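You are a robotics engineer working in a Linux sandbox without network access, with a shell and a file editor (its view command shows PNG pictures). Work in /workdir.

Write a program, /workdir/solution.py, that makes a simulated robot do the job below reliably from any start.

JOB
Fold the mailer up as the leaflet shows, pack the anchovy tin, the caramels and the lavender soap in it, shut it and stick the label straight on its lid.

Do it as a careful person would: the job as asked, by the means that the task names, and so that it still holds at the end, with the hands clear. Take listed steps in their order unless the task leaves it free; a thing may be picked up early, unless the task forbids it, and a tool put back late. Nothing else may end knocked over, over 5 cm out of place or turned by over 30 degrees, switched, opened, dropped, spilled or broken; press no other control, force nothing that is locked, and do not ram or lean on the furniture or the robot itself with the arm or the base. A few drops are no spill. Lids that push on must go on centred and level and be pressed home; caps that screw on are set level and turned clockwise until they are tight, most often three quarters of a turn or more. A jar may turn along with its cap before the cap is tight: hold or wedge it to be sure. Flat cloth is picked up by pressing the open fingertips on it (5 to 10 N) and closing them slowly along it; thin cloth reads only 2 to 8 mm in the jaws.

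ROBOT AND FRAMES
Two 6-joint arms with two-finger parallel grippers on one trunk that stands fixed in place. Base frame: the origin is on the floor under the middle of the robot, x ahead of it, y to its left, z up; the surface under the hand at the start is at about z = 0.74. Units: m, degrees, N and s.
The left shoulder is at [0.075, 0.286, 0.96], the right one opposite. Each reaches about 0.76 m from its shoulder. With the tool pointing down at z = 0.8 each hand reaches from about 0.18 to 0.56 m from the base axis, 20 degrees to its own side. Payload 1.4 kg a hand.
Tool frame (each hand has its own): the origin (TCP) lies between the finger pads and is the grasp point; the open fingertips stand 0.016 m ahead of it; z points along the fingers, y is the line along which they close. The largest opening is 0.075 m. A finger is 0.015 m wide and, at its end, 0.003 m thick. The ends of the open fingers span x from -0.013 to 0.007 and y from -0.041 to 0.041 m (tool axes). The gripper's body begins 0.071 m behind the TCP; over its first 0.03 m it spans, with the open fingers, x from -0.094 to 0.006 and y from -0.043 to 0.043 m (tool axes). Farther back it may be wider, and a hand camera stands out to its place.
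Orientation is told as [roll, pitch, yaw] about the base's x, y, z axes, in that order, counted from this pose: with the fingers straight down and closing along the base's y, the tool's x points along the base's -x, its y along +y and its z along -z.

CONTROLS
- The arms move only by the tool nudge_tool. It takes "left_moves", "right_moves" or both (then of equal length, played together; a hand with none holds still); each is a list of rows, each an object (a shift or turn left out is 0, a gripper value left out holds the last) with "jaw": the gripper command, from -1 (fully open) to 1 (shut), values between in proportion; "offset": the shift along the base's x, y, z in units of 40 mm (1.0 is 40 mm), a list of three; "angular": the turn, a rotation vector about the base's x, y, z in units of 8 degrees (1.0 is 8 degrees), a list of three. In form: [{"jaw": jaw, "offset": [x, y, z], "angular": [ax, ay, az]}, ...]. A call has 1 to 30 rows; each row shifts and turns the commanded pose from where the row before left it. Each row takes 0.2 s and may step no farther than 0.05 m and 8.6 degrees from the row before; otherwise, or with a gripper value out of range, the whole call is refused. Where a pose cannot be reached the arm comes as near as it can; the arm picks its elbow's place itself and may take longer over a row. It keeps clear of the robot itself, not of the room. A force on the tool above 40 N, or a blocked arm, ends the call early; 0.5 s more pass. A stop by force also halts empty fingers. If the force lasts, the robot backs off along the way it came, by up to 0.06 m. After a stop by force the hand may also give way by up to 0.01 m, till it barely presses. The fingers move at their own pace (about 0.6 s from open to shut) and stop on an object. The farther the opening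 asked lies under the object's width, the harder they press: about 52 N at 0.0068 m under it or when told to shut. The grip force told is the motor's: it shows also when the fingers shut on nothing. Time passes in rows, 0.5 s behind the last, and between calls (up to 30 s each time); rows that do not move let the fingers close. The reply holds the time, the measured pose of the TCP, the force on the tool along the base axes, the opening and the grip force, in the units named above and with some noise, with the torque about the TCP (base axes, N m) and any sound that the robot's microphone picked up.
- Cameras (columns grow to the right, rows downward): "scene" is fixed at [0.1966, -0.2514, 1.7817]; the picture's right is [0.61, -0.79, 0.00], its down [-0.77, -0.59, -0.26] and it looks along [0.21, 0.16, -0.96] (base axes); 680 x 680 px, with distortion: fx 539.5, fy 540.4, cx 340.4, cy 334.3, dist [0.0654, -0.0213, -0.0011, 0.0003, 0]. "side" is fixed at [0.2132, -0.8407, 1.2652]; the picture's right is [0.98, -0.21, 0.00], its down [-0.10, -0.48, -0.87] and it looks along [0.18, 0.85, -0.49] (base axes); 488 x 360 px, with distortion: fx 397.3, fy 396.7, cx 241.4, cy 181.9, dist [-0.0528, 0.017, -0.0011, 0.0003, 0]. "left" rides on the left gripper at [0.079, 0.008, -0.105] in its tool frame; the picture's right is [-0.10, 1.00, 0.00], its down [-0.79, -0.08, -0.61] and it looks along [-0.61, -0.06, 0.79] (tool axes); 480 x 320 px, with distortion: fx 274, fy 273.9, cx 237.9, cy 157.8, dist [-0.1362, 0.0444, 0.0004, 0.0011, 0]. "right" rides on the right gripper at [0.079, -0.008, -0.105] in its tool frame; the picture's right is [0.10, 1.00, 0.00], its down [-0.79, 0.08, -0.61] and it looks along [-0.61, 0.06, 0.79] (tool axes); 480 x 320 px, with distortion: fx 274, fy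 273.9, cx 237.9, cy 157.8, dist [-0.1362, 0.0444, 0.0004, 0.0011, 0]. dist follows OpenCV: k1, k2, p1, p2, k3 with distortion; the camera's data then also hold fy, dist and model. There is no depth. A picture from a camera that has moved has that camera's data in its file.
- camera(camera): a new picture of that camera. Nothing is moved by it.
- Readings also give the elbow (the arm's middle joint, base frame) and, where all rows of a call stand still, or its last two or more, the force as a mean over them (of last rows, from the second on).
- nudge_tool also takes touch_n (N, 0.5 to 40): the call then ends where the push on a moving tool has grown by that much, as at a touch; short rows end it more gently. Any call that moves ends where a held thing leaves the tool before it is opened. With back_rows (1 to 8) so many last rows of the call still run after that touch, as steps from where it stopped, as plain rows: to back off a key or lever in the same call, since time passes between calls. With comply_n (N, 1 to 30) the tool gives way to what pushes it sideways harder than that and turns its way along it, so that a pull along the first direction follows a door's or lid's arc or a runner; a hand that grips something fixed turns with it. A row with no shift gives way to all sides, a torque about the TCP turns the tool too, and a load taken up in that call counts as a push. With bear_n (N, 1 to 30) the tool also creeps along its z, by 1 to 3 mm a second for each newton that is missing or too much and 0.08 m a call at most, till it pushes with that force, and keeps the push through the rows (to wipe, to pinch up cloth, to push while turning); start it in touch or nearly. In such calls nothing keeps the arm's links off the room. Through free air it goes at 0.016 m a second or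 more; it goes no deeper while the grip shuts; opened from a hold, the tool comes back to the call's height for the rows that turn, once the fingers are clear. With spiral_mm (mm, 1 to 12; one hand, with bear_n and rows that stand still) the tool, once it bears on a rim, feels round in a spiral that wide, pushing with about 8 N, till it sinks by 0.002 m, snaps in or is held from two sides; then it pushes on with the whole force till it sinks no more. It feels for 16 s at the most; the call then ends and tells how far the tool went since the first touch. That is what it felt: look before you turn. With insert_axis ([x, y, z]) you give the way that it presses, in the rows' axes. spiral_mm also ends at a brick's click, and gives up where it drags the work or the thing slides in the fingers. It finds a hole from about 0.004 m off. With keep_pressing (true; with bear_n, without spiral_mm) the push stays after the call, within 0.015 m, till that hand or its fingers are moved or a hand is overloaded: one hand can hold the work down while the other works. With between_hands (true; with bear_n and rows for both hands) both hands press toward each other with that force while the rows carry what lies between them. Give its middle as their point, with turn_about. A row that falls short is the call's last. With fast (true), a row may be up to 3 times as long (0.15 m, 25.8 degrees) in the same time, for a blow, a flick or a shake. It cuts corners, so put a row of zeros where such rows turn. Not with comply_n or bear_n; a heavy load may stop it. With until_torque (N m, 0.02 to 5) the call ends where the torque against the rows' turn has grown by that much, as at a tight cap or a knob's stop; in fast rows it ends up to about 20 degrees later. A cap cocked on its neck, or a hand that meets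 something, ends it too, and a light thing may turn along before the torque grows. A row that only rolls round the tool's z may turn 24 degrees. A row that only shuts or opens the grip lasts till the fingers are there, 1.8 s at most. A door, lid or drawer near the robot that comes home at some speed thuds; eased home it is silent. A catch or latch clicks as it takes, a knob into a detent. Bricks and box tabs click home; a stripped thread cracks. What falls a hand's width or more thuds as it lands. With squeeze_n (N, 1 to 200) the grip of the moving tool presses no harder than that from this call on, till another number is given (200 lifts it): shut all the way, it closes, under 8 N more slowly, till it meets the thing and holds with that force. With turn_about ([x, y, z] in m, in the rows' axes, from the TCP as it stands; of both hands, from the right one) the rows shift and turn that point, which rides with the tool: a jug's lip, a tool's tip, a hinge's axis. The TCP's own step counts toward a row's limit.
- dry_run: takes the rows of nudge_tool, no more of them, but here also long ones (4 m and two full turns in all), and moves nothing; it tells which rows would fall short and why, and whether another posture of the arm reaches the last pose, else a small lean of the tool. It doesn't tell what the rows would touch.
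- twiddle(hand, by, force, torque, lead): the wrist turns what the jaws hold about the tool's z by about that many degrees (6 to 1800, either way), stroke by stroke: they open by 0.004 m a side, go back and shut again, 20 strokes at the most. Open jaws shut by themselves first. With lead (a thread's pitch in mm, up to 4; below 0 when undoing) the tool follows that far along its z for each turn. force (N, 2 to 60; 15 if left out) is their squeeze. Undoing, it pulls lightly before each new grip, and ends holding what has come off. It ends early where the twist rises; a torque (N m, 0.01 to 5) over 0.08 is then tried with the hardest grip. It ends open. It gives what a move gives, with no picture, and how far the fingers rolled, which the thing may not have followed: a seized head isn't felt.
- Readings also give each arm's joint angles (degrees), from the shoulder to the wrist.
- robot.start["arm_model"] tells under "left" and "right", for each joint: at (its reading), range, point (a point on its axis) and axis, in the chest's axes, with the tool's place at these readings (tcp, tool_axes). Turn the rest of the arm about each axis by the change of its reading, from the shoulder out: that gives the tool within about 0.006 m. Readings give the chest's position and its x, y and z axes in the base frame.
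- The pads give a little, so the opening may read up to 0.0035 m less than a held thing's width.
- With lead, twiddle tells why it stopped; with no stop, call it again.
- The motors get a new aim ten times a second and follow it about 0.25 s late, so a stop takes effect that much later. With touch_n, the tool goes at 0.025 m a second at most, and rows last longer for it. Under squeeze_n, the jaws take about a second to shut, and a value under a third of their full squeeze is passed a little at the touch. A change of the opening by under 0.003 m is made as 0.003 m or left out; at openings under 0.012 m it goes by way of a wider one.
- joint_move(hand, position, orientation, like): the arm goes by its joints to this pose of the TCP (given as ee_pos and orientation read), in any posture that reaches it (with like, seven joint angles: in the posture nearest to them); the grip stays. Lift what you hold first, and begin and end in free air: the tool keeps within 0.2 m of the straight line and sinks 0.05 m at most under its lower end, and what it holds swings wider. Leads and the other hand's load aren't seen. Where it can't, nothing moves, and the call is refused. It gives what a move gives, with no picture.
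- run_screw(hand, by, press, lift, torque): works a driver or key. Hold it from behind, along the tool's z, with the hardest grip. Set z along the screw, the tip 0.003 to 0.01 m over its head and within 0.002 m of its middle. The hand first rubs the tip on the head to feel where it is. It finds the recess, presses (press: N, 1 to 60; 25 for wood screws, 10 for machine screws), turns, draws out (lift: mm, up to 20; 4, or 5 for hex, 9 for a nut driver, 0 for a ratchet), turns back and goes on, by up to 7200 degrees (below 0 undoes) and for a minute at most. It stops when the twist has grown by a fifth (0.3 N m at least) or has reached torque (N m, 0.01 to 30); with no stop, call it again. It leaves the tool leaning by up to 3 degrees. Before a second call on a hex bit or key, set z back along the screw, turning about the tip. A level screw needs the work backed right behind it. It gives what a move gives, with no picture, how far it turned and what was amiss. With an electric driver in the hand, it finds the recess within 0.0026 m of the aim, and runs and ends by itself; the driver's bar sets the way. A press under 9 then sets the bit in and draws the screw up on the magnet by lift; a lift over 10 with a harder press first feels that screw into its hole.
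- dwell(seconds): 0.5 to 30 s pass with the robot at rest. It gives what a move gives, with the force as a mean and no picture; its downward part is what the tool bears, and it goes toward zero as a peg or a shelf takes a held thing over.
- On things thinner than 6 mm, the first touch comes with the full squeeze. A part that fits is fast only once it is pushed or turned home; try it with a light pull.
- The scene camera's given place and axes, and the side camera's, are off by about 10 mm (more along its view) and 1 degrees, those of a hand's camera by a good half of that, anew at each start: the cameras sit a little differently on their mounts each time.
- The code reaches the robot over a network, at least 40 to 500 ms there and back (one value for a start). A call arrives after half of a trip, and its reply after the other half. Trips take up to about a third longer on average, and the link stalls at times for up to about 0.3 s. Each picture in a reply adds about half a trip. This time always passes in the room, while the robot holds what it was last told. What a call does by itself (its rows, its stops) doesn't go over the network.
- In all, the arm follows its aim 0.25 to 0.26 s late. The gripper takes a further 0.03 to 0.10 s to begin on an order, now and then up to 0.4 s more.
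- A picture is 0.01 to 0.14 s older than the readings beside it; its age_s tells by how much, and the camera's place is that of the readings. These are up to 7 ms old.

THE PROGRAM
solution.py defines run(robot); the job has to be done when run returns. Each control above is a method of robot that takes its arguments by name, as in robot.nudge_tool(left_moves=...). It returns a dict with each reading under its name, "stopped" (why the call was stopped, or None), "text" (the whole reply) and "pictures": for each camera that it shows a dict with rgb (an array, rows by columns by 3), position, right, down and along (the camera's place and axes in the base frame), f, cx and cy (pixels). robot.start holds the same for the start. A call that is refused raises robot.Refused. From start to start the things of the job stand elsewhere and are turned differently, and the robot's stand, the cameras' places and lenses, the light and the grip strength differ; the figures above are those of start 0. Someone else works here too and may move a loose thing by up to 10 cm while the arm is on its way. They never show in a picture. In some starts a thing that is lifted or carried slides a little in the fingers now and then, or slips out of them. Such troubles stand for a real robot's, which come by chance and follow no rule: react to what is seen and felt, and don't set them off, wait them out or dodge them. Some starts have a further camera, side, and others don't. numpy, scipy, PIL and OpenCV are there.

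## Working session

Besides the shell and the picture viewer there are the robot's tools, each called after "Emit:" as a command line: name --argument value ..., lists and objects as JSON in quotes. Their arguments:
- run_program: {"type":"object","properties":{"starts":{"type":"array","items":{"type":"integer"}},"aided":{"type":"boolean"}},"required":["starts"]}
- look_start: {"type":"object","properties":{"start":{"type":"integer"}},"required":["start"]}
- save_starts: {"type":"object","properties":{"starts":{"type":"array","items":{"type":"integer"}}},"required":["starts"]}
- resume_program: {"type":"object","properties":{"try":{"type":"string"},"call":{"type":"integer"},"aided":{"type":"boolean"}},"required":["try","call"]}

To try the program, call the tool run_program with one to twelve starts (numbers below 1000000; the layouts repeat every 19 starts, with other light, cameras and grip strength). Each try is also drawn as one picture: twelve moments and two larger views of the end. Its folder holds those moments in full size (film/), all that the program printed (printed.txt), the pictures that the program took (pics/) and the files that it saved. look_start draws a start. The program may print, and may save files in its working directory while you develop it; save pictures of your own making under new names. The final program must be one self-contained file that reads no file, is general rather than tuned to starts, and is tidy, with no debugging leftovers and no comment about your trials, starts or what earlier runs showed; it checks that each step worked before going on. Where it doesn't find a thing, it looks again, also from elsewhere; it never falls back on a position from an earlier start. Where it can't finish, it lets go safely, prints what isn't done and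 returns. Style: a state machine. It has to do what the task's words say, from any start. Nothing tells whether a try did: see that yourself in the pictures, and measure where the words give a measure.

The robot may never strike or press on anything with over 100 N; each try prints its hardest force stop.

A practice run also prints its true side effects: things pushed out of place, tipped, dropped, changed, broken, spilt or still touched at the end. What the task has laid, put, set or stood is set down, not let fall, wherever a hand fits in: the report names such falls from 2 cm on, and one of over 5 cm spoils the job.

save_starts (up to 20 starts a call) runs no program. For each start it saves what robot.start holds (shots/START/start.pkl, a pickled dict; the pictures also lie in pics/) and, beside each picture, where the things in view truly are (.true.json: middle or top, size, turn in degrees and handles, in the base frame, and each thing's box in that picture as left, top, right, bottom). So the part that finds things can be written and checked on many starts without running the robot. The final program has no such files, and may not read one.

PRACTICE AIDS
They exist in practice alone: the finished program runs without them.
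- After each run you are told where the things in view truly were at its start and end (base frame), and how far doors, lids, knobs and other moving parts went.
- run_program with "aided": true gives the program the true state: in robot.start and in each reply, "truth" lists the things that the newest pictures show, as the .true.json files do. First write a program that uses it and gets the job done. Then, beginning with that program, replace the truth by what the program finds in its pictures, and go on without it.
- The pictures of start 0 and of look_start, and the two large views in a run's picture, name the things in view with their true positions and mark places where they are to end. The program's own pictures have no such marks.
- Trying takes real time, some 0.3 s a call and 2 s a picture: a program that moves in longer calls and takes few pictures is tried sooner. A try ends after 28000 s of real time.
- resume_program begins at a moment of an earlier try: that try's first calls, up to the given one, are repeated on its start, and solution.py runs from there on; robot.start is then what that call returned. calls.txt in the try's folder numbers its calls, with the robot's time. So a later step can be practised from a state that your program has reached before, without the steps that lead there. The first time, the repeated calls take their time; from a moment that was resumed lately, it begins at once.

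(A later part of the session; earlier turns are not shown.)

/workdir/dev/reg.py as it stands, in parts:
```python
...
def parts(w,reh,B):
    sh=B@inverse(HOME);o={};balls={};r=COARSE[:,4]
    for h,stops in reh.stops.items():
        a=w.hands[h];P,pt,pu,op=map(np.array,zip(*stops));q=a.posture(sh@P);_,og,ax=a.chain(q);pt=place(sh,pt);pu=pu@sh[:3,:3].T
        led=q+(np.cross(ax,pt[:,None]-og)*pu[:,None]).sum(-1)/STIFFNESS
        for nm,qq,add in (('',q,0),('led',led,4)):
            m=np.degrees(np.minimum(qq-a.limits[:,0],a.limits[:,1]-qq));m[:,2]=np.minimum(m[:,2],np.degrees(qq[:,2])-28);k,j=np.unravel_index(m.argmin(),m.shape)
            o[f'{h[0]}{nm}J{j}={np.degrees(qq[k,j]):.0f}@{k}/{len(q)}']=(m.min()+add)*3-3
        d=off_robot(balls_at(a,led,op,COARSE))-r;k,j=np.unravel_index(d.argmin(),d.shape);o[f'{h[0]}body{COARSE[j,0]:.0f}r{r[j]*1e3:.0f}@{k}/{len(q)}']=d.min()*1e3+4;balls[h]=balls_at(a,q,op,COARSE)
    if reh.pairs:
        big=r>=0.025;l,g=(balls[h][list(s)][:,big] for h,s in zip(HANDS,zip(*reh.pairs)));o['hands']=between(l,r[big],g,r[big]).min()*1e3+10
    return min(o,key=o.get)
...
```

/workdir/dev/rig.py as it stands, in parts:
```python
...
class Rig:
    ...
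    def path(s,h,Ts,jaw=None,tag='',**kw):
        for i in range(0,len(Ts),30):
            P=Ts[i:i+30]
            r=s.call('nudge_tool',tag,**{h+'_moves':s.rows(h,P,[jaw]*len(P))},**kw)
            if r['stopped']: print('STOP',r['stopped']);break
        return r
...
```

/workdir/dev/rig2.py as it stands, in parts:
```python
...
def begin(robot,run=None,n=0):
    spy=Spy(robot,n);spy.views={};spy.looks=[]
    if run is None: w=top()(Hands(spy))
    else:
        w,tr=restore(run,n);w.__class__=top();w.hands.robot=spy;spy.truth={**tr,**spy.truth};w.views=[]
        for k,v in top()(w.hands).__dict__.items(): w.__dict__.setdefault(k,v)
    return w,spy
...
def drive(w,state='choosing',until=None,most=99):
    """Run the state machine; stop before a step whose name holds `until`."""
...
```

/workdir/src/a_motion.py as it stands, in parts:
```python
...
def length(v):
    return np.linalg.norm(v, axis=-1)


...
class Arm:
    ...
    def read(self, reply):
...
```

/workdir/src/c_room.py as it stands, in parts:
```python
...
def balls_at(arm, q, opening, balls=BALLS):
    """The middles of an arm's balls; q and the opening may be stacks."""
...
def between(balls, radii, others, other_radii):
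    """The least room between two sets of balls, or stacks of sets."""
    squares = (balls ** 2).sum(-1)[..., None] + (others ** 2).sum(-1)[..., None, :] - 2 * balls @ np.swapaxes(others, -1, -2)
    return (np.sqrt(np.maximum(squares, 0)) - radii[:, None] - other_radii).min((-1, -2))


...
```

```bash
cd /workdir/dev; python - <<'EOF'
s=open('reg.py').read()
s=s.replace("balls[h]=balls_at(a,q,op,COARSE)","balls[h]=balls_at(a,led,op,COARSE)")
s=s.replace("big=r>=0.025;l,g=(balls[h][list(s)][:,big] for h,s in zip(HANDS,zip(*reh.pairs)));o['hands']=between(l,r[big],g,r[big]).min()*1e3+10",
"l,g=(balls[h][list(s)] for h,s in zip(HANDS,zip(*reh.pairs)));d=length(l[:,:,None]-g[:,None])-r[:,None]-r+((COARSE[:,0]>1)[:,None]&(COARSE[:,0]>1));k,i,j=np.unravel_index(d.argmin(),d.shape);o[f'hands{i},{j}@{k}/{len(d)}']=d.min()*1e3+2")
s=s.replace("np.degrees(qq[:,2])-28","np.degrees(qq[:,2])-(20 if add else 28)")
open('reg.py','w').write(s)
EOF
python reg.py | sed -n '3,12p'; cat > ../solution.py <<'EOF'
import sys; sys.path.insert(0,'/workdir/dev')
from rig2 import *
def run(robot):
    w,spy=begin(robot,69,58)
    drive(w,most=8)
EOF
cat > show.sh <<'EOF'
# compact view of the newest (or given) run's printout
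d=$(ls -d /workdir/runs/${1:-}* | tail -1); echo $d
grep -v "locate\|^ *File\|^    \|snapshot" $d/printed.txt | grep -v "${2:-swing\|lags}" | cut -c1-${3:-150}
EOF
```

```text
crease the front and back  right  x36 rbody3r15@19/47 ..43 lJ2=37@6/17 | y-11 rbody1r47@19/47 ..9 hands1,8@16/54 | w-12 hands0,8@13/54 ..45 lbody3r25@12/17 |
raise the back wall left  x30 rbody3r13@2/6 ..43 lJ2=34@0/13 | y-24  ..11 lJ2=40@0/13 | w-6 lJ2=31@0/13 ..39 lbody1r47@9/13 |
stand the front wall up right  x36 rbody3r15@0/15 ..52 lJ2=38@5/6 | y-10 rbody1r47@0/15 ..21 rJ2=41@11/15 | w-18 rbody3r25@0/15 ..30 lbody3r25@2/6 |
stand the back wall up left  x30 rbody3r25@2/6 ..44 lJ2=38@0/16 | y-24  ..13 lJ3=78@0/16 | w-9 lJ2=12@0/16 ..24 rJ3=84@5/6 |
fold the right front ear i right  x37 rbody3r25@1/21 ..52  | y-23 lJ2=35@0/6 ..14 lJ5=-114@5/6 | w-12 rbody1r47@0/21 ..57 rJ3=76@20/21 |
fold the right back ear in right  x27 lbody3r25@2/6 ..41 rJ3=78@0/21 | y-15 rJ3=85@0/21 ..18 rJ5=108@16/21 | w-21 rJ5=115@16/21 ..6 rJ2=27@0/21 |
raise the right side right  x34 rbody3r25@2/31 ..52  | y-24 lJ2=37@0/6 ..20 rJ2=37@27/31 | w-15 rbody3r25@23/31 ..36 rJ2=27@22/31 |
roll the right side in right  x35 rbody3r25@7/20 ..52  | y-10 lJ5=113@0/7 ..13 rJ5=113@15/20 | w-9 rbody3r25@0/20 ..12 lJ5=115@0/7 |
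pack the anchovy tin anchovy tin  x34 lbody3r25@0/2 ..52  | y-19 lJ2=38@1/2 ..24  | w-57  ..57 lJ5=114@0/2 |
pack the caramels caramels  x34 lbody3r25@0/2 ..49 lJ2=38@1/2 | y-8 lJ2=37@1/2 ..24  | w-57  ..45 lJ3=83@1/2 |
```

Emit:
resume_program --try "069_start5" --call 58 --aided true

```text
start 5: the program ran to its end; ended at 813 s after 462 calls; force stops 0; side effects: none; picture: runs/074_start5/film.png
truly, at the start (base frame, m): mailer middle [0.387, -0.059, 0.741], turned -102.0 degrees; anchovy tin middle [0.393, 0.273, 0.749], turned -74.0 degrees; mailer inside top [0.391, -0.06, 0.743], turned -102.0 degrees; caramels middle [0.613, 0.199, 0.749], turned 107.0 degrees; lavender soap middle [0.326, -0.37, 0.749], turned 77.0 degrees; label middle [0.448, -0.416, 0.815], turned -95.0 degrees; mailer left front ear middle [0.326, 0.078, 0.741], turned to -0.0 degrees (shut 90.0, open 0.0); mailer front wall middle [0.299, -0.04, 0.741], turned to 0.0 degrees (shut 90.0, open 0.0); mailer left outer wall middle [0.415, 0.068, 0.741], turned to -0.0 degrees (shut 90.0, open 0.0); mailer right front ear middle [0.274, -0.159, 0.741], turned to -0.0 degrees (shut 90.0, open 0.0); mailer left wall top middle [0.422, 0.102, 0.741], turned to 0.0 degrees (shut 90.0, open 0.0); mailer right outer wall middle [0.359, -0.186, 0.741], turned to -0.0 degrees (shut 90.0, open 0.0); mailer right wall top middle [0.352, -0.22, 0.741], turned to 0.0 degrees (shut 90.0, open 0.0); mailer left inner wall middle [0.429, 0.135, 0.741], turned to 0.0 degrees (shut 90.0, open 0.0); mailer right inner wall middle [0.345, -0.254, 0.741], turned to 0.0 degrees (shut 90.0, open 0.0); mailer right back ear middle [0.448, -0.197, 0.741], turned to 0.0 degrees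 (shut 90.0, open 0.0)
truly, at the end (base frame, m): mailer middle [0.399, -0.059, 0.8], turned -68.0 degrees; anchovy tin middle [0.343, 0.45, 0.749], turned -74.0 degrees; mailer inside top [0.401, -0.058, 0.796], turned -68.0 degrees; caramels middle [0.613, 0.198, 0.749], turned 107.0 degrees; lavender soap middle [0.326, -0.37, 0.749], turned 77.0 degrees; label middle [0.448, -0.416, 0.815], turned -95.0 degrees; mailer right front ear middle [0.451, -0.168, 0.885], turned to -4.4 degrees (shut 90.0, open 0.0); mailer left inner wall middle [0.325, 0.126, 0.8], turned to -0.0 degrees (shut 90.0, open 0.0); mailer right wall top middle [0.459, -0.212, 0.8], turned to 0.5 degrees (shut 90.0, open 0.0); mailer right outer wall middle [0.447, -0.18, 0.8], turned to -0.8 degrees (shut 90.0, open 0.0); mailer left wall top middle [0.338, 0.094, 0.8], turned to -0.0 degrees (shut 90.0, open 0.0); mailer right inner wall middle [0.472, -0.244, 0.8], turned to -0.0 degrees (shut 90.0, open 0.0); mailer left front ear middle [0.361, 0.057, 0.885], turned to -4.5 degrees (shut 90.0, open 0.0); mailer left outer wall middle [0.351, 0.062, 0.8], turned to -0.6 degrees (shut 90.0, open 0.0); mailer front wall middle [0.408, -0.055, 0.885], turned to 40.0 degrees (shut 90.0, open 0.0); mailer left back ear middle [0.389, 0.068, 0.742], turned to -0.0 degrees (shut 90.0, open 0.0)
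truly, parts that move: mailer left front ear turns from 90 (shut) to 0 (open) degrees: -0 at the start, -16.3 to -0 on the way, -4.5 at the end; mailer front wall turns from 90 (shut) to 0 (open) degrees: 0 at the start, -0.2 to 142.3 on the way, 40 at the end; mailer left outer wall turns from 90 (shut) to 0 (open) degrees: -0 at the start, -0.6 to 2.5 on the way, -0.6 at the end; mailer right front ear turns from 90 (shut) to 0 (open) degrees: -0 at the start, -16.3 to -0 on the way, -4.4 at the end; mailer left wall top turns from 90 (shut) to 0 (open) degrees: 0 at the start, 0 to 0 on the way, -0 at the end; mailer right outer wall turns from 90 (shut) to 0 (open) degrees: -0 at the start, -0.8 to 2.4 on the way, -0.8 at the end; mailer right wall top turns from 90 (shut) to 0 (open) degrees: 0 at the start, 0 to 0.5 on the way, 0.5 at the end; mailer left inner wall turns from 90 (shut) to 0 (open) degrees: 0 at the start, 0 to 0 on the way, -0 at the end
  [486] search mailer 0.51
  [486] locate mailer 303 0.09
  [486] SEE mailer UNSEEN 384 -2 y-0.0 err 25 55 -11.0 F=71(142) B=81(70) LFE=0(-5) LW=0(16) RFE=0(-4) 2.2s
  [492] locate mailer 141 0.08
  [492] search mailer 0.51
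  [492] locate mailer 172 0.08
  [492] SEE mailer UNSEEN 384 -2 y-0.0 err 25 55 -11.0 B=81(71) LFE=0(-5) LW=0(16) 0.9s
  [493] swing 81 force 1.0 r [-58.8 -49.   54.1] miss [-9.1 -5.  -5.5] felt [-0.3 -0.4 -0.2]
  [494] swing 91 force 0.0 r [-56.8 -49.4  52.8] miss [-2.9 -4.4 -3.3] felt [-0.3 -0.5 -0.1]
  [495] swing 101 force 0.0 r [-56.6 -50.1  52.5] miss [ 5.2 -3.5 -3.4] felt [ 0.9 -0.5 -0.4]
  [496] swing 111 force 0.6 r [-58.  -50.4  55.5] miss [14.7 -3.  -8.3] felt [ 3.2  0.1 -2.7]
  [497] swing 111 force 2.2 r [-56.8 -50.5  55.5] miss [13.5 -2.8 -8.3] felt [ 4.7  0.3 -3.7]
  [498] swing 111 force 3.8 r [-42.9 -47.9  52.5] miss [-0.4 -5.4 -5.4] felt [ 4.4  0.  -3.6]
  [499] swing 120 force 4.0 r [-37.8 -47.1  52. ] miss [ 2.2 -5.8 -8. ] felt [ 4.3 -0.3 -3.4]
  [500] swing 130 force 4.5 r [-36.6 -47.   53.1] miss [  8.2  -5.2 -13.4] felt [ 5.5  0.4 -7. ]
  [501] swing 130 force 5.0 r [-36.4 -47.   53.1] miss [  8.1  -5.2 -13.5] felt [ 6.   0.5 -7.9]
  [502] swing 140 force 5.0 r [-19.  -50.2  39.7] miss [-2.8 -1.1 -5.5] felt [ 3.1  0.4 -5.5]
  [503] swing 150 force 5.0 r [-18.6 -50.5  34. ] miss [ 2.8  0.5 -6.1] felt [ 3.1  0.5 -5.8]
  [504] swing 160 force 5.0 r [-19.9 -50.3  28.3] miss [ 9.9  2.2 -7.5] felt [ 3.3  0.9 -7.3]
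  [505] held r [-19.5 -50.   27.5] miss [ 9.5  1.9 -6.8] felt [ 3.3  0.9 -7.5]
  [520] locate mailer 625 0.03
  [520] search mailer 0.55
  [520] locate mailer 577 0.06
  [520] SEE mailer UNSEEN 384 -2 y-0.0 err -15 57 -22.0 F=96(40) LFE=0(-4) RFE=0(-4) 3.0s
  [520] scan front 68 -58
  [520] locate mailer 624 0.02
  [520] search mailer 0.55
  [520] locate mailer 578 0.06
  [520] SEE mailer UNSEEN 384 -2 y-0.0 err -15 57 -22.0 F=96(40) LFE=0(-4) RFE=0(-4) 2.8s
Traceback (most recent call last):
  File "/workdir/dev/rig2.py", line 67, in drive
    else: state=getattr(w,state)()
                ~~~~~~~~~~~~~~~~^^
  File "/workdir/src/z_job.py", line 84, in checking
    self.expect(self.check(self.step.ranges, 0.005), "the mailer can't be seen")
    ~~~~~~~~~~~^^^^^^^^^^^^^^^^^^^^^^^^^^^^^^^^^^^^^^^^^^^^^^^^^^^^^^^^^^^^^^^^^
  File "/workdir/src/d_base.py", line 46, in expect
    raise Trouble(otherwise)
sol.Trouble: the mailer can't be seen
END checking 520 BW=83? FW=40 LFE=-4 LLW=16? RFE=-4 | 399 -59 800 y22 t83
```

```bash
bash /workdir/dev/show.sh "" swing | head -150
```

```text
/workdir/runs/074_start5
  [58] rooms [4.1 4.1]
  [58] station for 18 steps, worth 12
  [58] to [380.   0.] 0 in 5
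  [58] clearing anchovy tin
  [62] SEE anchovy tin  382 277 y107.0 err -11 4 1.0 0.1s
  [66] SEE anchovy tin  380 278 y106.9 err -13 5 0.9 0.1s
  [69] lags [-0.8 -3.8]
  [70] lags [-0.2 -1.6]
  [72] dragged l [-150.3  480.8   44.3] miss [-3.5 -1.6 -0.9] felt [-0.4 -0.  -0.9]
  [80] SEE anchovy tin  327 454 y106.8 err -16 4 0.8 0.1s
  [90] SEE mailer  381 -53 y-11.2 err -6 6 0.8 0.2s
  [92] lags [-2.2  0.4 -6.2 -1.3]
  [93] lags [-1.6  1.1 -4.2  0.1]
  [94] lags [-1.4  1.  -2.7  0.1]
  [100] SEE mailer  377 -9 y-4.3 err -7 7 0.7 0.3s
  [109] SEE mailer  377 -10 y-4.3 err -7 6 0.7 0.2s
  [111] lags [-1.   1.3 -7.3 -1.4]
  [112] lags [-0.9  1.5 -4.5 -0.1]
  [113] lags [-0.8  1.3 -4.1 -0.2]
  [114] lags [-0.8  1.3 -3.9 -0.2]
  [121] SEE mailer  377 -4 y-2.9 err -7 6 1.1 0.3s
  [127] rooms [12.4 12.4]
  [127] == crease the front and back walls ('right',)
  [132] SEE mailer  377 -3 y-3.0 err -7 7 1.0 0.3s
  [137] SEE mailer  377 -4 y-2.9 err -7 6 1.1 0.2s
  [141] down r [-132.   -37.3    1. ] miss [ 2.2  1.3 -1. ] felt [ 0.3  0.1 -3.1]
  [144] edge r [-117.8  -31.4    2.2] miss [-3.  -4.6 -1.2] felt [ 7.8 -0.3 -1.7]
  [161] SEE mailer  377 -5 y-2.5 err -7 5 1.5 0.2s
  [161] scan back 0 127
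  [161] SEE mailer  377 -5 y-2.5 err -7 5 1.5 0.2s
  [163] down r [-131.1  -38.1    1. ] miss [ 1.3  2.1 -1. ] felt [ 0.2  0.4 -3.4]
  [166] edge r [-117.9  -31.7    2.4] miss [-2.9 -4.3 -1.4] felt [ 7.9 -0.1 -2.2]
  [183] SEE mailer  377 -5 y-2.4 err -8 6 0.6 0.2s
  [183] scan back 0 127
  [183] SEE mailer  377 -5 y-2.4 err -8 6 0.6 0.2s
  [185] down r [-129.4  -40.2    1.2] miss [-0.4  4.2 -1.2] felt [-0.2  0.8 -3.7]
  [188] edge r [-118.   -35.5    0.9] miss [-2.8 -0.5  0.3] felt [ 7.7  0.3 -1.6]
  [205] SEE mailer  379 -6 y-1.9 err -8 5 1.1 B=11(11) 0.2s
  [205] scan back 12 127
  [205] SEE mailer  379 -6 y-1.9 err -8 5 1.1 0.2s
  [217] held r [  5.8 -26.2 155.7] miss [ 1.4 -2.6  0.6] felt [ 0.9 -0.2 -0. ]
  [223] tipped r [-114.4  -32.5    2.2] miss [1.6 3.6 1.6] felt [-0.   0.2  0.5]
  [224] pressed r [-112.3  -32.1    5. ] miss [0.7 2.  3.8] felt [ 2.8 -0.4  2.3]
  [237] held r [-69.7 -30.4  48.9] miss [-7.   0.3 -2.8] felt [ 3.3  1.  -0.4]
  [252] SEE mailer  380 -7 y-1.2 err -7 5 0.8 F=42(41) B=33(33) 0.3s
  [252] scan back 32 191
  [252] scan front 40 146
  [252] SEE mailer  380 -7 y-1.2 err -7 5 0.8 0.3s
  [252] rooms [22. 14.]
  [252] == raise the back wall ('left', 100)
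  [257] SEE mailer  380 -6 y-1.2 err -7 6 0.8 0.3s
  [263] SEE mailer  380 -6 y-1.2 err -7 6 0.8 0.2s
  [264] behind l [169.8 124.8  37.5] miss [ 6.   1.8 11.5] felt [ 0.1  0.4 -0.4]
  [274] held l [ 41.2 124.2 112.3] miss [ 0.2 -2.7 -3.1] felt [-1.5 -1.7 -1.4]
  [289] SEE mailer  381 -6 y-1.4 err -7 6 0.6 B=49(49) 0.4s
  [289] scan back 48 169
  [289] scan lid 0 112
  [289] SEE mailer  381 -6 y-1.4 err -7 6 0.6 0.4s
  [289] rooms [22. 22.]
  [289] == raise the back wall ('left', np.float64(117.53120148514554))
  [294] SEE mailer  381 -6 y-1.4 err -7 6 0.6 0.3s
  [300] SEE mailer  381 -6 y-1.4 err -7 6 0.6 0.1s
  [301] behind l [151.9 120.8  71.2] miss [4.7 3.4 5.5] felt [0.6 0.7 0.1]
  [311] held l [ 15.2 124.9 100. ] miss [-5.2 -3.3 -1.1] felt [-1.8 -1.2 -0.9]
  [325] SEE mailer  382 -6 y-1.3 err -6 5 0.7 B=55(54) 0.4s
  [325] scan back 56 157
  [325] scan lid 0 86
  [325] SEE mailer  382 -6 y-1.3 err -6 5 0.7 0.4s
  [325] rooms [22. 22.]
  [325] == stand the front wall up ('right', 142)
  [330] SEE mailer  382 -6 y-1.4 err -6 5 0.6 LW=0(13) 0.3s
  [336] SEE mailer  382 -6 y-1.4 err -6 5 0.6 LW=0(13) 0.2s
  [348] held r [-21.2 -52.2  36.1] miss [ 0.6  1.2 -3. ] felt [ 2.4  0.7 -5.4]
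  [363] SEE mailer  384 -7 y0.1 err -6 5 1.1 F=80(80) 0.3s
  [363] scan front 80 232
  [363] SEE mailer  384 -7 y0.1 err -6 5 1.1 0.3s
  [363] rooms [22. 22.]
  [363] == stand the front wall up ('right', np.float64(153.480731924842))
  [368] SEE mailer  384 -7 y0.1 err -6 5 1.1 LW=0(13) 0.3s
  [374] SEE mailer  384 -7 y0.1 err -6 6 1.1 LW=0(13) 0.1s
  [387] held r [-20.1 -52.8  31.7] miss [ 6.3  3.4 -6.2] felt [ 3.5  1.5 -9.9]
  [402] SEE mailer  384 -7 y0.2 err -6 5 1.2 F=85(85) LFE=0(-4) RFE=0(-4) 0.3s
  [402] scan front 84 219
  [402] SEE mailer  384 -7 y0.2 err -6 5 1.2 LFE=0(-4) RFE=0(-4) 0.3s
  [402] rooms [22. 22.]
  [402] == stand the back wall up ('left', 145)
  [407] SEE mailer  384 -7 y0.2 err -6 5 1.2 LFE=0(-4) RFE=0(-4) 0.2s
  [413] SEE mailer  384 -3 y-0.0 err -7 6 1.0 LW=0(13) RFE=0(-4) 0.1s
  [415] behind l [141.5 119.3  75.9] miss [7.  3.2 8. ] felt [ 0.2  0.8 -0.4]
  [428] held l [-31.  122.9  66. ] miss [-1.3 -4.   1.3] felt [-1.1 -1.8 -1.4]
  [442] SEE mailer  385 -3 y0.0 err -6 6 1.0 B=78 LFE=0(-4) LW=0(13) RFE=0(-4) 0.4s
  [442] scan back 80 142
  [442] scan lid -4 79
  [442] SEE mailer  385 -3 y0.0 err -6 6 1.0 LFE=0(-4) LW=0(13) RFE=0(-4) 0.4s
  [442] rooms [22. 22.]
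  [442] == stand the back wall up ('left', np.float64(158.9842728012366))
  [447] SEE mailer  384 -3 y0.0 err -7 6 1.0 LFE=0(-4) RFE=0(-4) 0.3s
  [453] SEE mailer  384 -2 y-0.0 err -7 6 1.0 LW=0(13) RFE=0(-4) 0.2s
  [454] behind l [ 98.4 117.4 102.4] miss [5.  2.1 3.7] felt [ 0.3  0.6 -0.2]
  [467] held l [-43.3 116.7  45.2] miss [-6.5  0.1 -1.6] felt [-1.7 -0.2 -2.1]
  [481] search mailer 1.16
  [481] SEE mailer  384 -2 y-0.0 err -7 5 1.0 F=71(71) B=81 L=11 LFE=0(-5) LW=0(21) RFE=0(-4) 3.1s
  [481] scan back 76 85
  [481] scan lid 8 25
  [481] SEE mailer  384 -2 y-0.0 err -7 5 1.0 L=3 LFE=0(-5) LW=0(21) RFE=0(-4) 0.4s
  [481] rooms [22. 22.]
  [481] == stand the front wall up ('right', 160)
  [486] search mailer 0.51
  [486] SEE mailer UNSEEN 384 -2 y-0.0 err 25 55 -11.0 F=71(142) B=81(70) LFE=0(-5) LW=0(16) RFE=0(-4) 2.2s
  [492] search mailer 0.51
  [492] SEE mailer UNSEEN 384 -2 y-0.0 err 25 55 -11.0 B=81(71) LFE=0(-5) LW=0(16) 0.9s
  [505] held r [-19.5 -50.   27.5] miss [ 9.5  1.9 -6.8] felt [ 3.3  0.9 -7.5]
  [520] search mailer 0.55
  [520] SEE mailer UNSEEN 384 -2 y-0.0 err -15 57 -22.0 F=96(40) LFE=0(-4) RFE=0(-4) 3.0s
  [520] scan front 68 -58
  [520] search mailer 0.55
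  [520] SEE mailer UNSEEN 384 -2 y-0.0 err -15 57 -22.0 F=96(40) LFE=0(-4) RFE=0(-4) 2.8s
Traceback (most recent call last):
sol.Trouble: the mailer can't be seen
END checking 520 BW=83? FW=40 LFE=-4 LLW=16? RFE=-4 | 399 -59 800 y22 t83
```

```bash
cd /workdir; wc -l src/*.py dev/*.py; ls runs | tail -5; cat src/a_motion.py
```

```text
   434 src/a_motion.py
    71 src/b_mailer.py
   124 src/c_room.py
   408 src/c_sight.py
   264 src/d_base.py
   382 src/e_fold.py
   139 src/f_pack.py
   139 src/g_lid.py
   234 src/h_plan.py
    85 src/z_job.py
    43 dev/aid.py
    13 dev/an1.py
    17 dev/an2.py
    22 dev/an3.py
    36 dev/an4.py
    22 dev/an5.py
    15 dev/an6.py
    14 dev/an7.py
    23 dev/cal5.py
    63 dev/check.py
    53 dev/coll.py
    10 dev/coll2.py
     7 dev/crop.py
    50 dev/devrun.py
    56 dev/dry.py
    49 dev/dry2.py
     5 dev/ed.py
    13 dev/exp_walls.py
     2 dev/facts.py
    53 dev/kin.py
    27 dev/lay.py
    14 dev/lay2.py
    24 dev/lib_dev.py
     8 dev/logv.py
    13 dev/mk19.py
    12 dev/mkpairs.py
    17 dev/mont.py
    34 dev/o_back.py
    25 dev/o_ear.py
    19 dev/o_hold.py
    25 dev/o_label.py
    14 dev/o_tuck.py
    14 dev/o_tuck2.py
    18 dev/o_wing.py
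    14 dev/opt.py
    17 dev/ov.py
    31 dev/reg.py
    90 dev/reh.py
    48 dev/rig.py
    72 dev/rig2.py
    11 dev/t1.py
    28 dev/t10.py
    12 dev/t11.py
    21 dev/t12.py
    20 dev/t13.py
    18 dev/t14.py
    25 dev/t15.py
     6 dev/t16.py
     5 dev/t17.py
     6 dev/t18.py
    23 dev/t2.py
     4 dev/t20.py
    13 dev/t21.py
    10 dev/t22.py
    14 dev/t23.py
    16 dev/t3.py
    14 dev/t30.py
    10 dev/t31.py
    16 dev/t32.py
    13 dev/t33.py
    13 dev/t34.py
    21 dev/t4.py
     6 dev/t5.py
     8 dev/t6.py
     9 dev/t7.py
    18 dev/t8.py
    25 dev/t9.py
    17 dev/v1.py
     9 dev/v2.py
    13 dev/v3.py
    83 dev/vis0.py
  3889 total
070_start5
071_start5
072_start5
073_start5
074_start5
import re
from collections import Counter, namedtuple
from types import SimpleNamespace

import numpy as np
import cv2
from scipy.spatial.transform import Rotation

HANDS = ("left", "right")
SIDE = {"left": 1.0, "right": -1.0}
OTHER = {"left": "right", "right": "left"}
TABLE = 0.74
OPEN, SHUT = -1.0, 1.0


class Trouble(Exception):
    """A step that could not be done."""


# ---------------------------------------------------------------- geometry

def length(v):
    return np.linalg.norm(v, axis=-1)


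def unit(v):
    v = np.asarray(v, float)
    return v / length(v)[..., None]


def turn(v):
    """Rotation matrix of a rotation vector."""
    return cv2.Rodrigues(np.asarray(v, float))[0]


def rx(degrees):
    return turn([np.radians(degrees), 0, 0])


def ry(degrees):
    return turn([0, np.radians(degrees), 0])


def rz(degrees):
    return turn([0, 0, np.radians(degrees)])


def frame(p=(0, 0, 0), R=np.eye(3)):
    T = np.eye(4)
    T[:3, :3] = R
    T[:3, 3] = p
    return T


def inverse(T):
    return frame(-T[:3, :3].T @ T[:3, 3], T[:3, :3].T)


def place(T, points):
    """Points as moved by a pose, or by each of a stack of poses."""
    shift = T[..., :3, 3] if T.ndim == 2 or np.ndim(points) == 1 else T[..., None, :3, 3]
    return np.asarray(points, float) @ np.swapaxes(T[..., :3, :3], -1, -2) + shift


def gap(A, B):
    """Shift and rotation vector that lead from pose B to pose A."""
    R = A[:3, :3] @ B[:3, :3].T
    axis = np.array([R[2, 1] - R[1, 2], R[0, 2] - R[2, 0], R[1, 0] - R[0, 1]]) / 2
    sine = np.sqrt(axis @ axis)
    angle = np.arctan2(sine, (np.trace(R) - 1) / 2)
    if angle > 3.0:
        return np.r_[A[:3, 3] - B[:3, 3], Rotation.from_matrix(R).as_rotvec()]
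    return np.r_[A[:3, 3] - B[:3, 3], axis * (angle / sine if sine > 1e-9 else 1.0)]


def moved(T, step):
    return frame(T[:3, 3] + step[:3], turn(step[3:]) @ T[:3, :3])


def shifted(T, shift):
    return frame(T[:3, 3] + shift, T[:3, :3])


def wrap(degrees, period=360.0):
    return (degrees + period / 2) % period - period / 2


def heading(T):
    return np.degrees(np.arctan2(T[1, 0], T[0, 0]))


def on_table(x, y, yaw):
    return frame([x, y, TABLE], rz(yaw))


DOWN = np.diag([-1.0, 1.0, -1.0])
TIP = np.array([0.001, 0.0, 0.016])


def aim(yaw=0.0, ahead=0.0, leftward=0.0):
    """Tool axes: fingers down, turned by yaw, then swung so that they point ahead and to the left."""
    return turn(np.radians([leftward, -ahead, 0])) @ rz(yaw) @ DOWN


def tip_at(point, R, tip=TIP):
    """The tool pose that puts a point of the tool, by default its tip, on a point."""
    return frame(np.asarray(point, float) - R @ tip, R)


def attitude(R):
    """The angles of aim that give these tool axes."""
    axis = np.cross([0, 0, -1.0], R[:, 2])
    sine = np.linalg.norm(axis)
    swing = axis * (np.arctan2(sine, -R[2, 2]) / sine if sine > 1e-9 else 1.0)
    return np.array([heading(turn(-swing) @ R @ DOWN), -np.degrees(swing[1]), np.degrees(swing[0])])


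def line(A, B, step=0.03, swing=5.0):
    """Poses from A to B with the tip on a straight line; the wrist never turns round the back."""
    a, b = place(A, TIP), place(B, TIP)
    first, change = attitude(A[:3, :3]), attitude(B[:3, :3]) - attitude(A[:3, :3])
    n = int(max(1, np.ceil(np.linalg.norm(b - a) / step), np.ceil(np.linalg.norm(change * [0.7, 1, 1]) / swing)))
    return [tip_at(a + (b - a) * k / n, aim(*(first + change * k / n))) for k in range(1, n + 1)]


# ---------------------------------------------------------------- arms

JOINTS = [0, 1, 3, 4, 5, 6]
WRIST = np.array([-0.044, 0.0, -0.1663, 1.0])  # where the last two axes meet, in the tool's frame
FRICTION = np.radians([0.35, 1.35, 1.15, 0.85, 0.8, 0.85])
SAG = np.radians([0.0, 0.0, 0.3, -0.1, 0.0, 0.0])
STIFFNESS = np.array([80.0, 80, 80, 10, 10, 10])
WRIST_SAG = np.radians([0, 0, 0, 1.0, 1.5, 0])
# Errors of an arm: joint zeros, gear ratios, give under weight, backlash, foot, camera mount.
ERROR_SIZES = np.r_[[0.03] * 6, [0.012] * 6, [0, 0.002, 0.003, 0.01, 0.01, 0], [0.002] * 6,
                    [0.003] * 3, [0.006] * 3, [0.005] * 3, [0.01] * 3] + 1e-9


class Arm:
    """Kinematics of one arm, its calibration, and the state of its command."""

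    contact = TIP
    adrift = False

    def __init__(self, name, start):
        model, chest = start["arm_model"][name], np.array(start["chest position"])
        self.name = name
        self.zero = np.radians(model["at"])[JOINTS]
        self.limits = np.radians(model["range"])[JOINTS]
        self.points = np.array(model["point"])[JOINTS] + chest
        self.axes = np.array([unit(model["axis"][j]) for j in JOINTS])
        self.lines = np.stack([np.c_[self.points, np.ones(6)], np.c_[self.axes, np.zeros(6)]], -1)
        self.twists = np.zeros((6, 4, 4))
        self.twists[:, :3, :3] = np.cross(self.axes[:, None], -np.eye(3))
        self.twists[:, :3, 3] = np.cross(self.points, self.axes)
        self.tool = frame(model["tcp"] + chest, Rotation.from_matrix(np.transpose(model["tool_axes"])).as_matrix())
        self.middle = np.radians([30, 35, 85, 55, 90, 0])
        self.errors = np.zeros(len(ERROR_SIZES))
        self.lead = np.c_[-SAG, FRICTION]
        self.doubt = np.tile(np.eye(2) * np.radians(0.4) ** 2, (6, 1, 1))
        self.read(start)
        self.restart()

    def chain(self, q):
        """The tool's pose, and a point and the direction of each joint's axis; q may be a stack."""
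        angles = (q - self.zero)[..., None, None]
        turns = np.eye(4) + np.sin(angles) * self.twists + (1 - np.cos(angles)) * (self.twists @ self.twists)
        for j in range(1, 6):
            turns[..., j, :, :] = turns[..., j - 1, :, :] @ turns[..., j, :, :]
        lines = turns @ self.lines
        return turns[..., 5, :, :] @ self.tool, lines[..., :3, 0], lines[..., :3, 1]

    def posture(self, T):
        """The joints, elbow up, for a stack of poses; beyond its reach the elbow comes out below zero."""
        s, z = SIDE[self.name], T[..., :3, 2]
        wrist = T[..., :3, :] @ WRIST - [0.06, s * 0.3, 0.96]
        swing = np.arctan2(wrist[..., 1], wrist[..., 0])
        ahead = np.stack([np.cos(swing), np.sin(swing), 0 * swing], -1)
        across = np.stack([-np.sin(swing), np.cos(swing), 0 * swing], -1)
        pitch = np.arctan2(-z[..., 2], (z * ahead).sum(-1))
        out = (wrist * ahead).sum(-1) - 0.02 - 0.074 * np.cos(pitch)
        up = wrist[..., 2] + 0.074 * np.sin(pitch)
        upper, fore, kink = 0.264, np.hypot(0.245, 0.06), np.arctan2(0.06, 0.245)
        cosine = (out ** 2 + up ** 2 - upper ** 2 - fore ** 2) / (2 * upper * fore)
        bend = np.arccos(np.clip(cosine, -1, 1))
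        shoulder = np.arctan2(out, up) - np.arctan2(fore * np.sin(bend), upper + fore * np.cos(bend))
        elbow = bend + kink - 3 * np.maximum(cosine - 1, 0)
        top = ahead * np.sin(pitch)[..., None] + np.cos(pitch)[..., None] * [0, 0, 1.0]
        roll = np.arctan2((T[..., :3, 1] * top).sum(-1), -(T[..., :3, 0] * top).sum(-1))
        sway = np.arcsin(np.clip((z * across).sum(-1), -1, 1))
        return np.stack([-s * swing, shoulder, elbow, pitch - shoulder - elbow + np.pi / 2, np.pi / 2 + s * sway, -s * roll], -1)

    def jacobian(self, q):
        T, points, axes = self.chain(q)
        r = T[:3, 3] - points
        return T, np.vstack([(axes[:, [1, 2, 0]] * r[:, [2, 0, 1]] - axes[:, [2, 0, 1]] * r[:, [1, 2, 0]]).T, axes.T])

    def weight(self, q):
        """Rough torque of the arm's weight about each joint."""
        T, points, axes = self.chain(q)
        centres = np.vstack([points[0], (points[1:5] + points[2:6]) / 2, place(T, [-0.035, 0, -0.11])])
        masses = 9.81 * np.array([0, 1.4, 1.0, 0.45, 0.4, 0.7])
        moments = np.cumsum((centres * masses[:, None])[::-1], 0)[::-1] - points * np.cumsum(masses[::-1])[::-1, None]
        return axes[:, 1] * moments[:, 0] - axes[:, 0] * moments[:, 1]

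    def joint_errors(self, errors, q, weight, play):
        return errors[:6] + errors[6:12] * (q - self.middle) + errors[12:18] * weight + errors[18:24] * play

    @staticmethod
    def foot(errors):
        return frame(errors[24:27], turn(errors[27:30]))

    def true_pose(self, errors, q, weight, play):
        return self.foot(errors) @ self.chain(q + self.joint_errors(errors, q, weight, play))[0]

    def recalibrate(self, errors):
        """Take new errors; the arm stays where it is."""
        self.errors = errors
        self.goal = self.true_pose(errors, self.goal_q, self.weight(self.goal_q), 0)

    def solve(self, T):
        """Joint readings at which the tool truly has the pose T."""
        T = inverse(self.foot(self.errors)) @ T
        q = self.posture(T)
        if self.room(q) > -10:
            now, J = self.jacobian(q)
            q = q + np.linalg.solve(J.T @ J + 1e-6 * np.eye(6), J.T @ gap(T, now))
        return q - self.joint_errors(self.errors, q - self.errors[:6], self.weight(q), 0)

    def room(self, q):
        """Degrees left to the nearest joint limit, or to the stretched elbow."""
        return np.degrees(np.minimum(np.minimum(q - self.limits[:, 0], self.limits[:, 1] - q).min(-1), q[..., 2] - np.radians(20)))

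    def slack(self, q):
        """Room (m) to the end of the reach and to the joints' limits, where a degree counts as 3 mm."""
        return np.minimum((self.room(q - self.errors[:6]) - 2.5) * 0.003, 0.516 * (1 - np.cos((q[..., 2] - 0.24) / 2)) - 0.008)

    def read(self, reply):
        R = Rotation.from_euler("xyz", reply[self.name + "_orientation"], degrees=True).as_matrix() @ DOWN
        self.read_pose = frame(reply[self.name + "_ee_pos"], R)
        q = np.radians(reply[self.name + "_joint angles"])[JOINTS]
        T, J = self.jacobian(q)
        trust = np.array([10, 10, 10, 1, 1, 1.0])
        J = J * trust[:, None]
        self.q = q + np.linalg.solve(J.T @ J + np.eye(6), J.T @ (gap(self.read_pose, T) * trust))
        self.opening = reply[self.name + "_opening"]
        self.force = np.array(reply[self.name + "_ft_force"])

    @property
    def pose(self):
        return self.true_pose(self.errors, self.q, self.weight(self.q), self.play)

    @property
    def tip(self):
        return place(self.pose, TIP)

    def restart(self):
        """Take the command to stand where the arm is."""
        self.command, self.goal_q = self.read_pose.copy(), self.q.copy()
        self.play, self.push, self.before = np.zeros(6), np.zeros(3), self.q.copy()
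        self.goal = self.pose

    def wanted(self):
        return self.goal_q - self.errors[18:24] * self.play

    def order(self):
        """The command that leads the joints by their friction, their sag and the push that is asked."""
        q = self.wanted()
        lead = self.lead[:, 0] + self.play * self.lead[:, 1] - WRIST_SAG * self.weight(q)
        q = q + lead + self.levers(q).T @ self.push / STIFFNESS
        return self.chain(np.clip(q, self.limits[:, 0] + 0.04, self.limits[:, 1] - 0.04))[0]

    def levers(self, q):
        T, points, axes = self.chain(q)
        return np.cross(axes, place(T, self.contact) - points).T

    def felt(self):
        """The force with which the tip pushes, from how far the joints are held back."""
        levers = self.levers(self.q)
        torque = (self.wanted() - self.q) * STIFFNESS + levers.T @ self.push
        trust = 1 / (FRICTION * STIFFNESS)
        return np.linalg.lstsq(levers.T * trust[:, None], torque * trust, rcond=None)[0]

    def plan(self, path, push=None):
        """The commands for a path of true poses; push is one force to ramp to, or one for each pose."""
        push = np.zeros(3) if push is None else np.asarray(push, float)
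        pushes = push if push.ndim == 2 else np.linspace(self.push, push, len(path) + 1)[1:]
        joints, commands = [self.solve(T) for T in path], []
        if self.room(np.array(joints)).min() < 1.5:
            raise Trouble(f"the {self.name} hand can't reach {np.round(path[-1][:3, 3], 3)}")
        for T, q, self.push in zip(path, joints, pushes):
            self.play = np.clip(self.play + (q - self.goal_q) / np.radians(0.15), -1, 1)
            self.goal, self.goal_q = T, q
            commands.append(self.order())
        return commands

    def learn(self):
        """After a move in free air: refine by how much each joint has to be led."""
        miss, went = self.wanted() - self.q, self.q - self.before
        drift = np.radians(0.04 + 0.15 * min(1.0, np.abs(went).max() / 0.3)) ** 2
        for j in range(6):
            self.doubt[j] += np.eye(2) * drift
            sliding = went[j] * self.play[j] > np.radians(0.15)
            if abs(self.play[j]) > 0.9 and (sliding or miss[j] * self.play[j] > 0) and abs(miss[j]) < 0.05:
                row = np.array([1.0, self.play[j]])
                gain = self.doubt[j] @ row / (row @ self.doubt[j] @ row + np.radians(0.13) ** 2)
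                self.lead[j] = np.clip(self.lead[j] + gain * miss[j], [-0.017, 0.0], [0.017, 0.044])
                self.doubt[j] -= np.outer(gain, row @ self.doubt[j])

    def correct(self):
        """The command that takes up what the joints still lack."""
        miss = self.wanted() - self.q
        self.play = np.where(np.abs(miss) > np.radians([0.1, 0.15, 0.15, 0.25, 0.25, 0.4]), np.sign(miss), self.play)
        return self.order()

    def miss(self):
        return gap(self.goal, self.pose)


class Hands:
    """Moves both arms along paths of true tool poses."""

    carrying = False

    def __init__(self, robot):
        self.robot = robot
        self.arms = {h: Arm(h, robot.start) for h in HANDS}
        self.reply = robot.start
        self.heard = ""

    def __getitem__(self, hand):
        return self.arms[hand]

    def call(self, tool, **arguments):
        reply = getattr(self.robot, tool)(**arguments)
        if "left_ee_pos" in reply:
            self.reply = reply
            self.heard += "".join(row for row in reply["text"].splitlines() if row.startswith("heard"))
            for arm in self.arms.values():
                arm.read(reply)
        return reply

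    def send(self, commands, jaws=None, free=False, **options):
        """Play lists of commands, one for each hand that moves; free says that they end in free air.

        Gives the reason of a stop. Card that springs from between the fingers is none: the move goes on.
        """
        count = max(len(c) for c in commands.values())
        commands = {h: c + c[-1:] * (count - len(c)) for h, c in commands.items()}
        jaws = {h: np.pad(np.atleast_1d(j), (0, count), "edge") for h, j in (jaws or {}).items() if j is not None}
        rows, sources = {h: [] for h in commands}, []
        for h in commands:
            self[h].before = self[h].q.copy()
        for k in range(count):
            steps = {h: gap(c[k], self[h].command) for h, c in commands.items()}
            parts = int(max(max(np.linalg.norm(s[:3]) / 0.048, np.linalg.norm(s[3:]) / 0.145) for s in steps.values())) + 1
            sources += [k] * parts
            for h, s in steps.items():
                row = {"offset": (s[:3] / parts / 0.04).tolist(), "angular": (np.degrees(s[3:]) / parts / 8).tolist()}
                rows[h] += [{**row, "jaw": float(jaws[h][k])} if h in jaws else row] * parts
                self[h].command = moved(self[h].command, s)
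        for first in range(0, len(sources), 30):
            reply = self.call("nudge_tool", **{h + "_moves": r[first:first + 30] for h, r in rows.items()}, **options)
            stop = reply["stopped"]
            for arm in self.arms.values():
                arm.adrift |= bool(stop)
            if stop and "left the tool" in stop and not self.carrying:
                row = re.search(r"row (\d+)", stop)
                k = sources[min(first + (int(row[1]) if row else 30), len(sources)) - 1]
                rest = {h: commands[h][k:] if h in commands else [self[h].command] for h in HANDS}
                for arm in self.arms.values():
                    arm.command = arm.read_pose.copy()
                return self.send(rest, {h: j[k:] for h, j in jaws.items()}, **options)
            if stop or "out of reach" in reply["text"]:
                for h in HANDS if stop else rows:
                    self[h].restart()
                if not stop:
                    raise Trouble("an arm fell short of its path")
                return stop
        for h in rows:
            if free and not self[h].adrift:
                self[h].learn()
        return None

    def anchor(self, hand):
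        """In free air: make sure that the command stands where it is thought to."""
        arm = self[hand]
        angles = Rotation.from_matrix(arm.command[:3, :3] @ DOWN).as_euler("xyz", degrees=True)
        try:
            self.call("joint_move", hand=hand, position=arm.command[:3, 3].tolist(), orientation=angles.tolist(),
                      like=self.reply[hand + "_joint angles"])
            arm.adrift = False
        except self.robot.Refused:
            arm.adrift = True

    def follow(self, paths, jaws=None, rest=0, pushes=None, **options):
        commands = {h: self[h].plan(path, (pushes or {}).get(h)) for h, path in paths.items()}
        return self.send({h: c + c[-1:] * rest for h, c in commands.items()}, jaws, **options)

    def go(self, hand, *poses, step=0.03, jaw=None, rest=0, push=None, **options):
        """Straight lines through the poses."""
        path = [self[hand].goal]
        for T in poses:
            path += line(path[-1], T, step)
        return self.follow({hand: path[1:]}, {hand: jaw}, rest, {hand: push}, **options)

    def press(self, hand, push, rows=3):
        """Stay, and push with this force."""
        return self.follow({hand: [self[hand].goal] * rows}, pushes={hand: push})

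    def settle(self, hand, within=0.0012, tries=3):
        """In free air: correct the command till the tip is where it should be."""
        arm = self[hand]
        for _ in range(tries):
            miss = arm.miss()
            if np.linalg.norm(miss[:3]) < within and np.linalg.norm(miss[3:]) < 0.015:
                break
            self.send({hand: [arm.correct()] * 2}, free=True)

    def limber(self):
        """Rock all joints a little, to learn their friction."""
        middle = {h: self[h].goal_q.copy() for h in HANDS}
        for sign in (1, -1, 1, -1):
            paths = {}
            for h, arm in self.arms.items():
                end = middle[h] + sign * np.radians([2, 2, -2, 2, 2, 2])
                paths[h] = [arm.true_pose(arm.errors, q, arm.weight(q), 0) for q in np.linspace(arm.goal_q, end, 5)[1:]]
            self.follow(paths, rest=1, free=True)

    def grip(self, hand, jaw, **options):
        return self.send({hand: [self[hand].command] * 2}, {hand: jaw}, **options)

    def picture(self, camera):
        return self.call("camera", camera=camera)["pictures"][camera]
```

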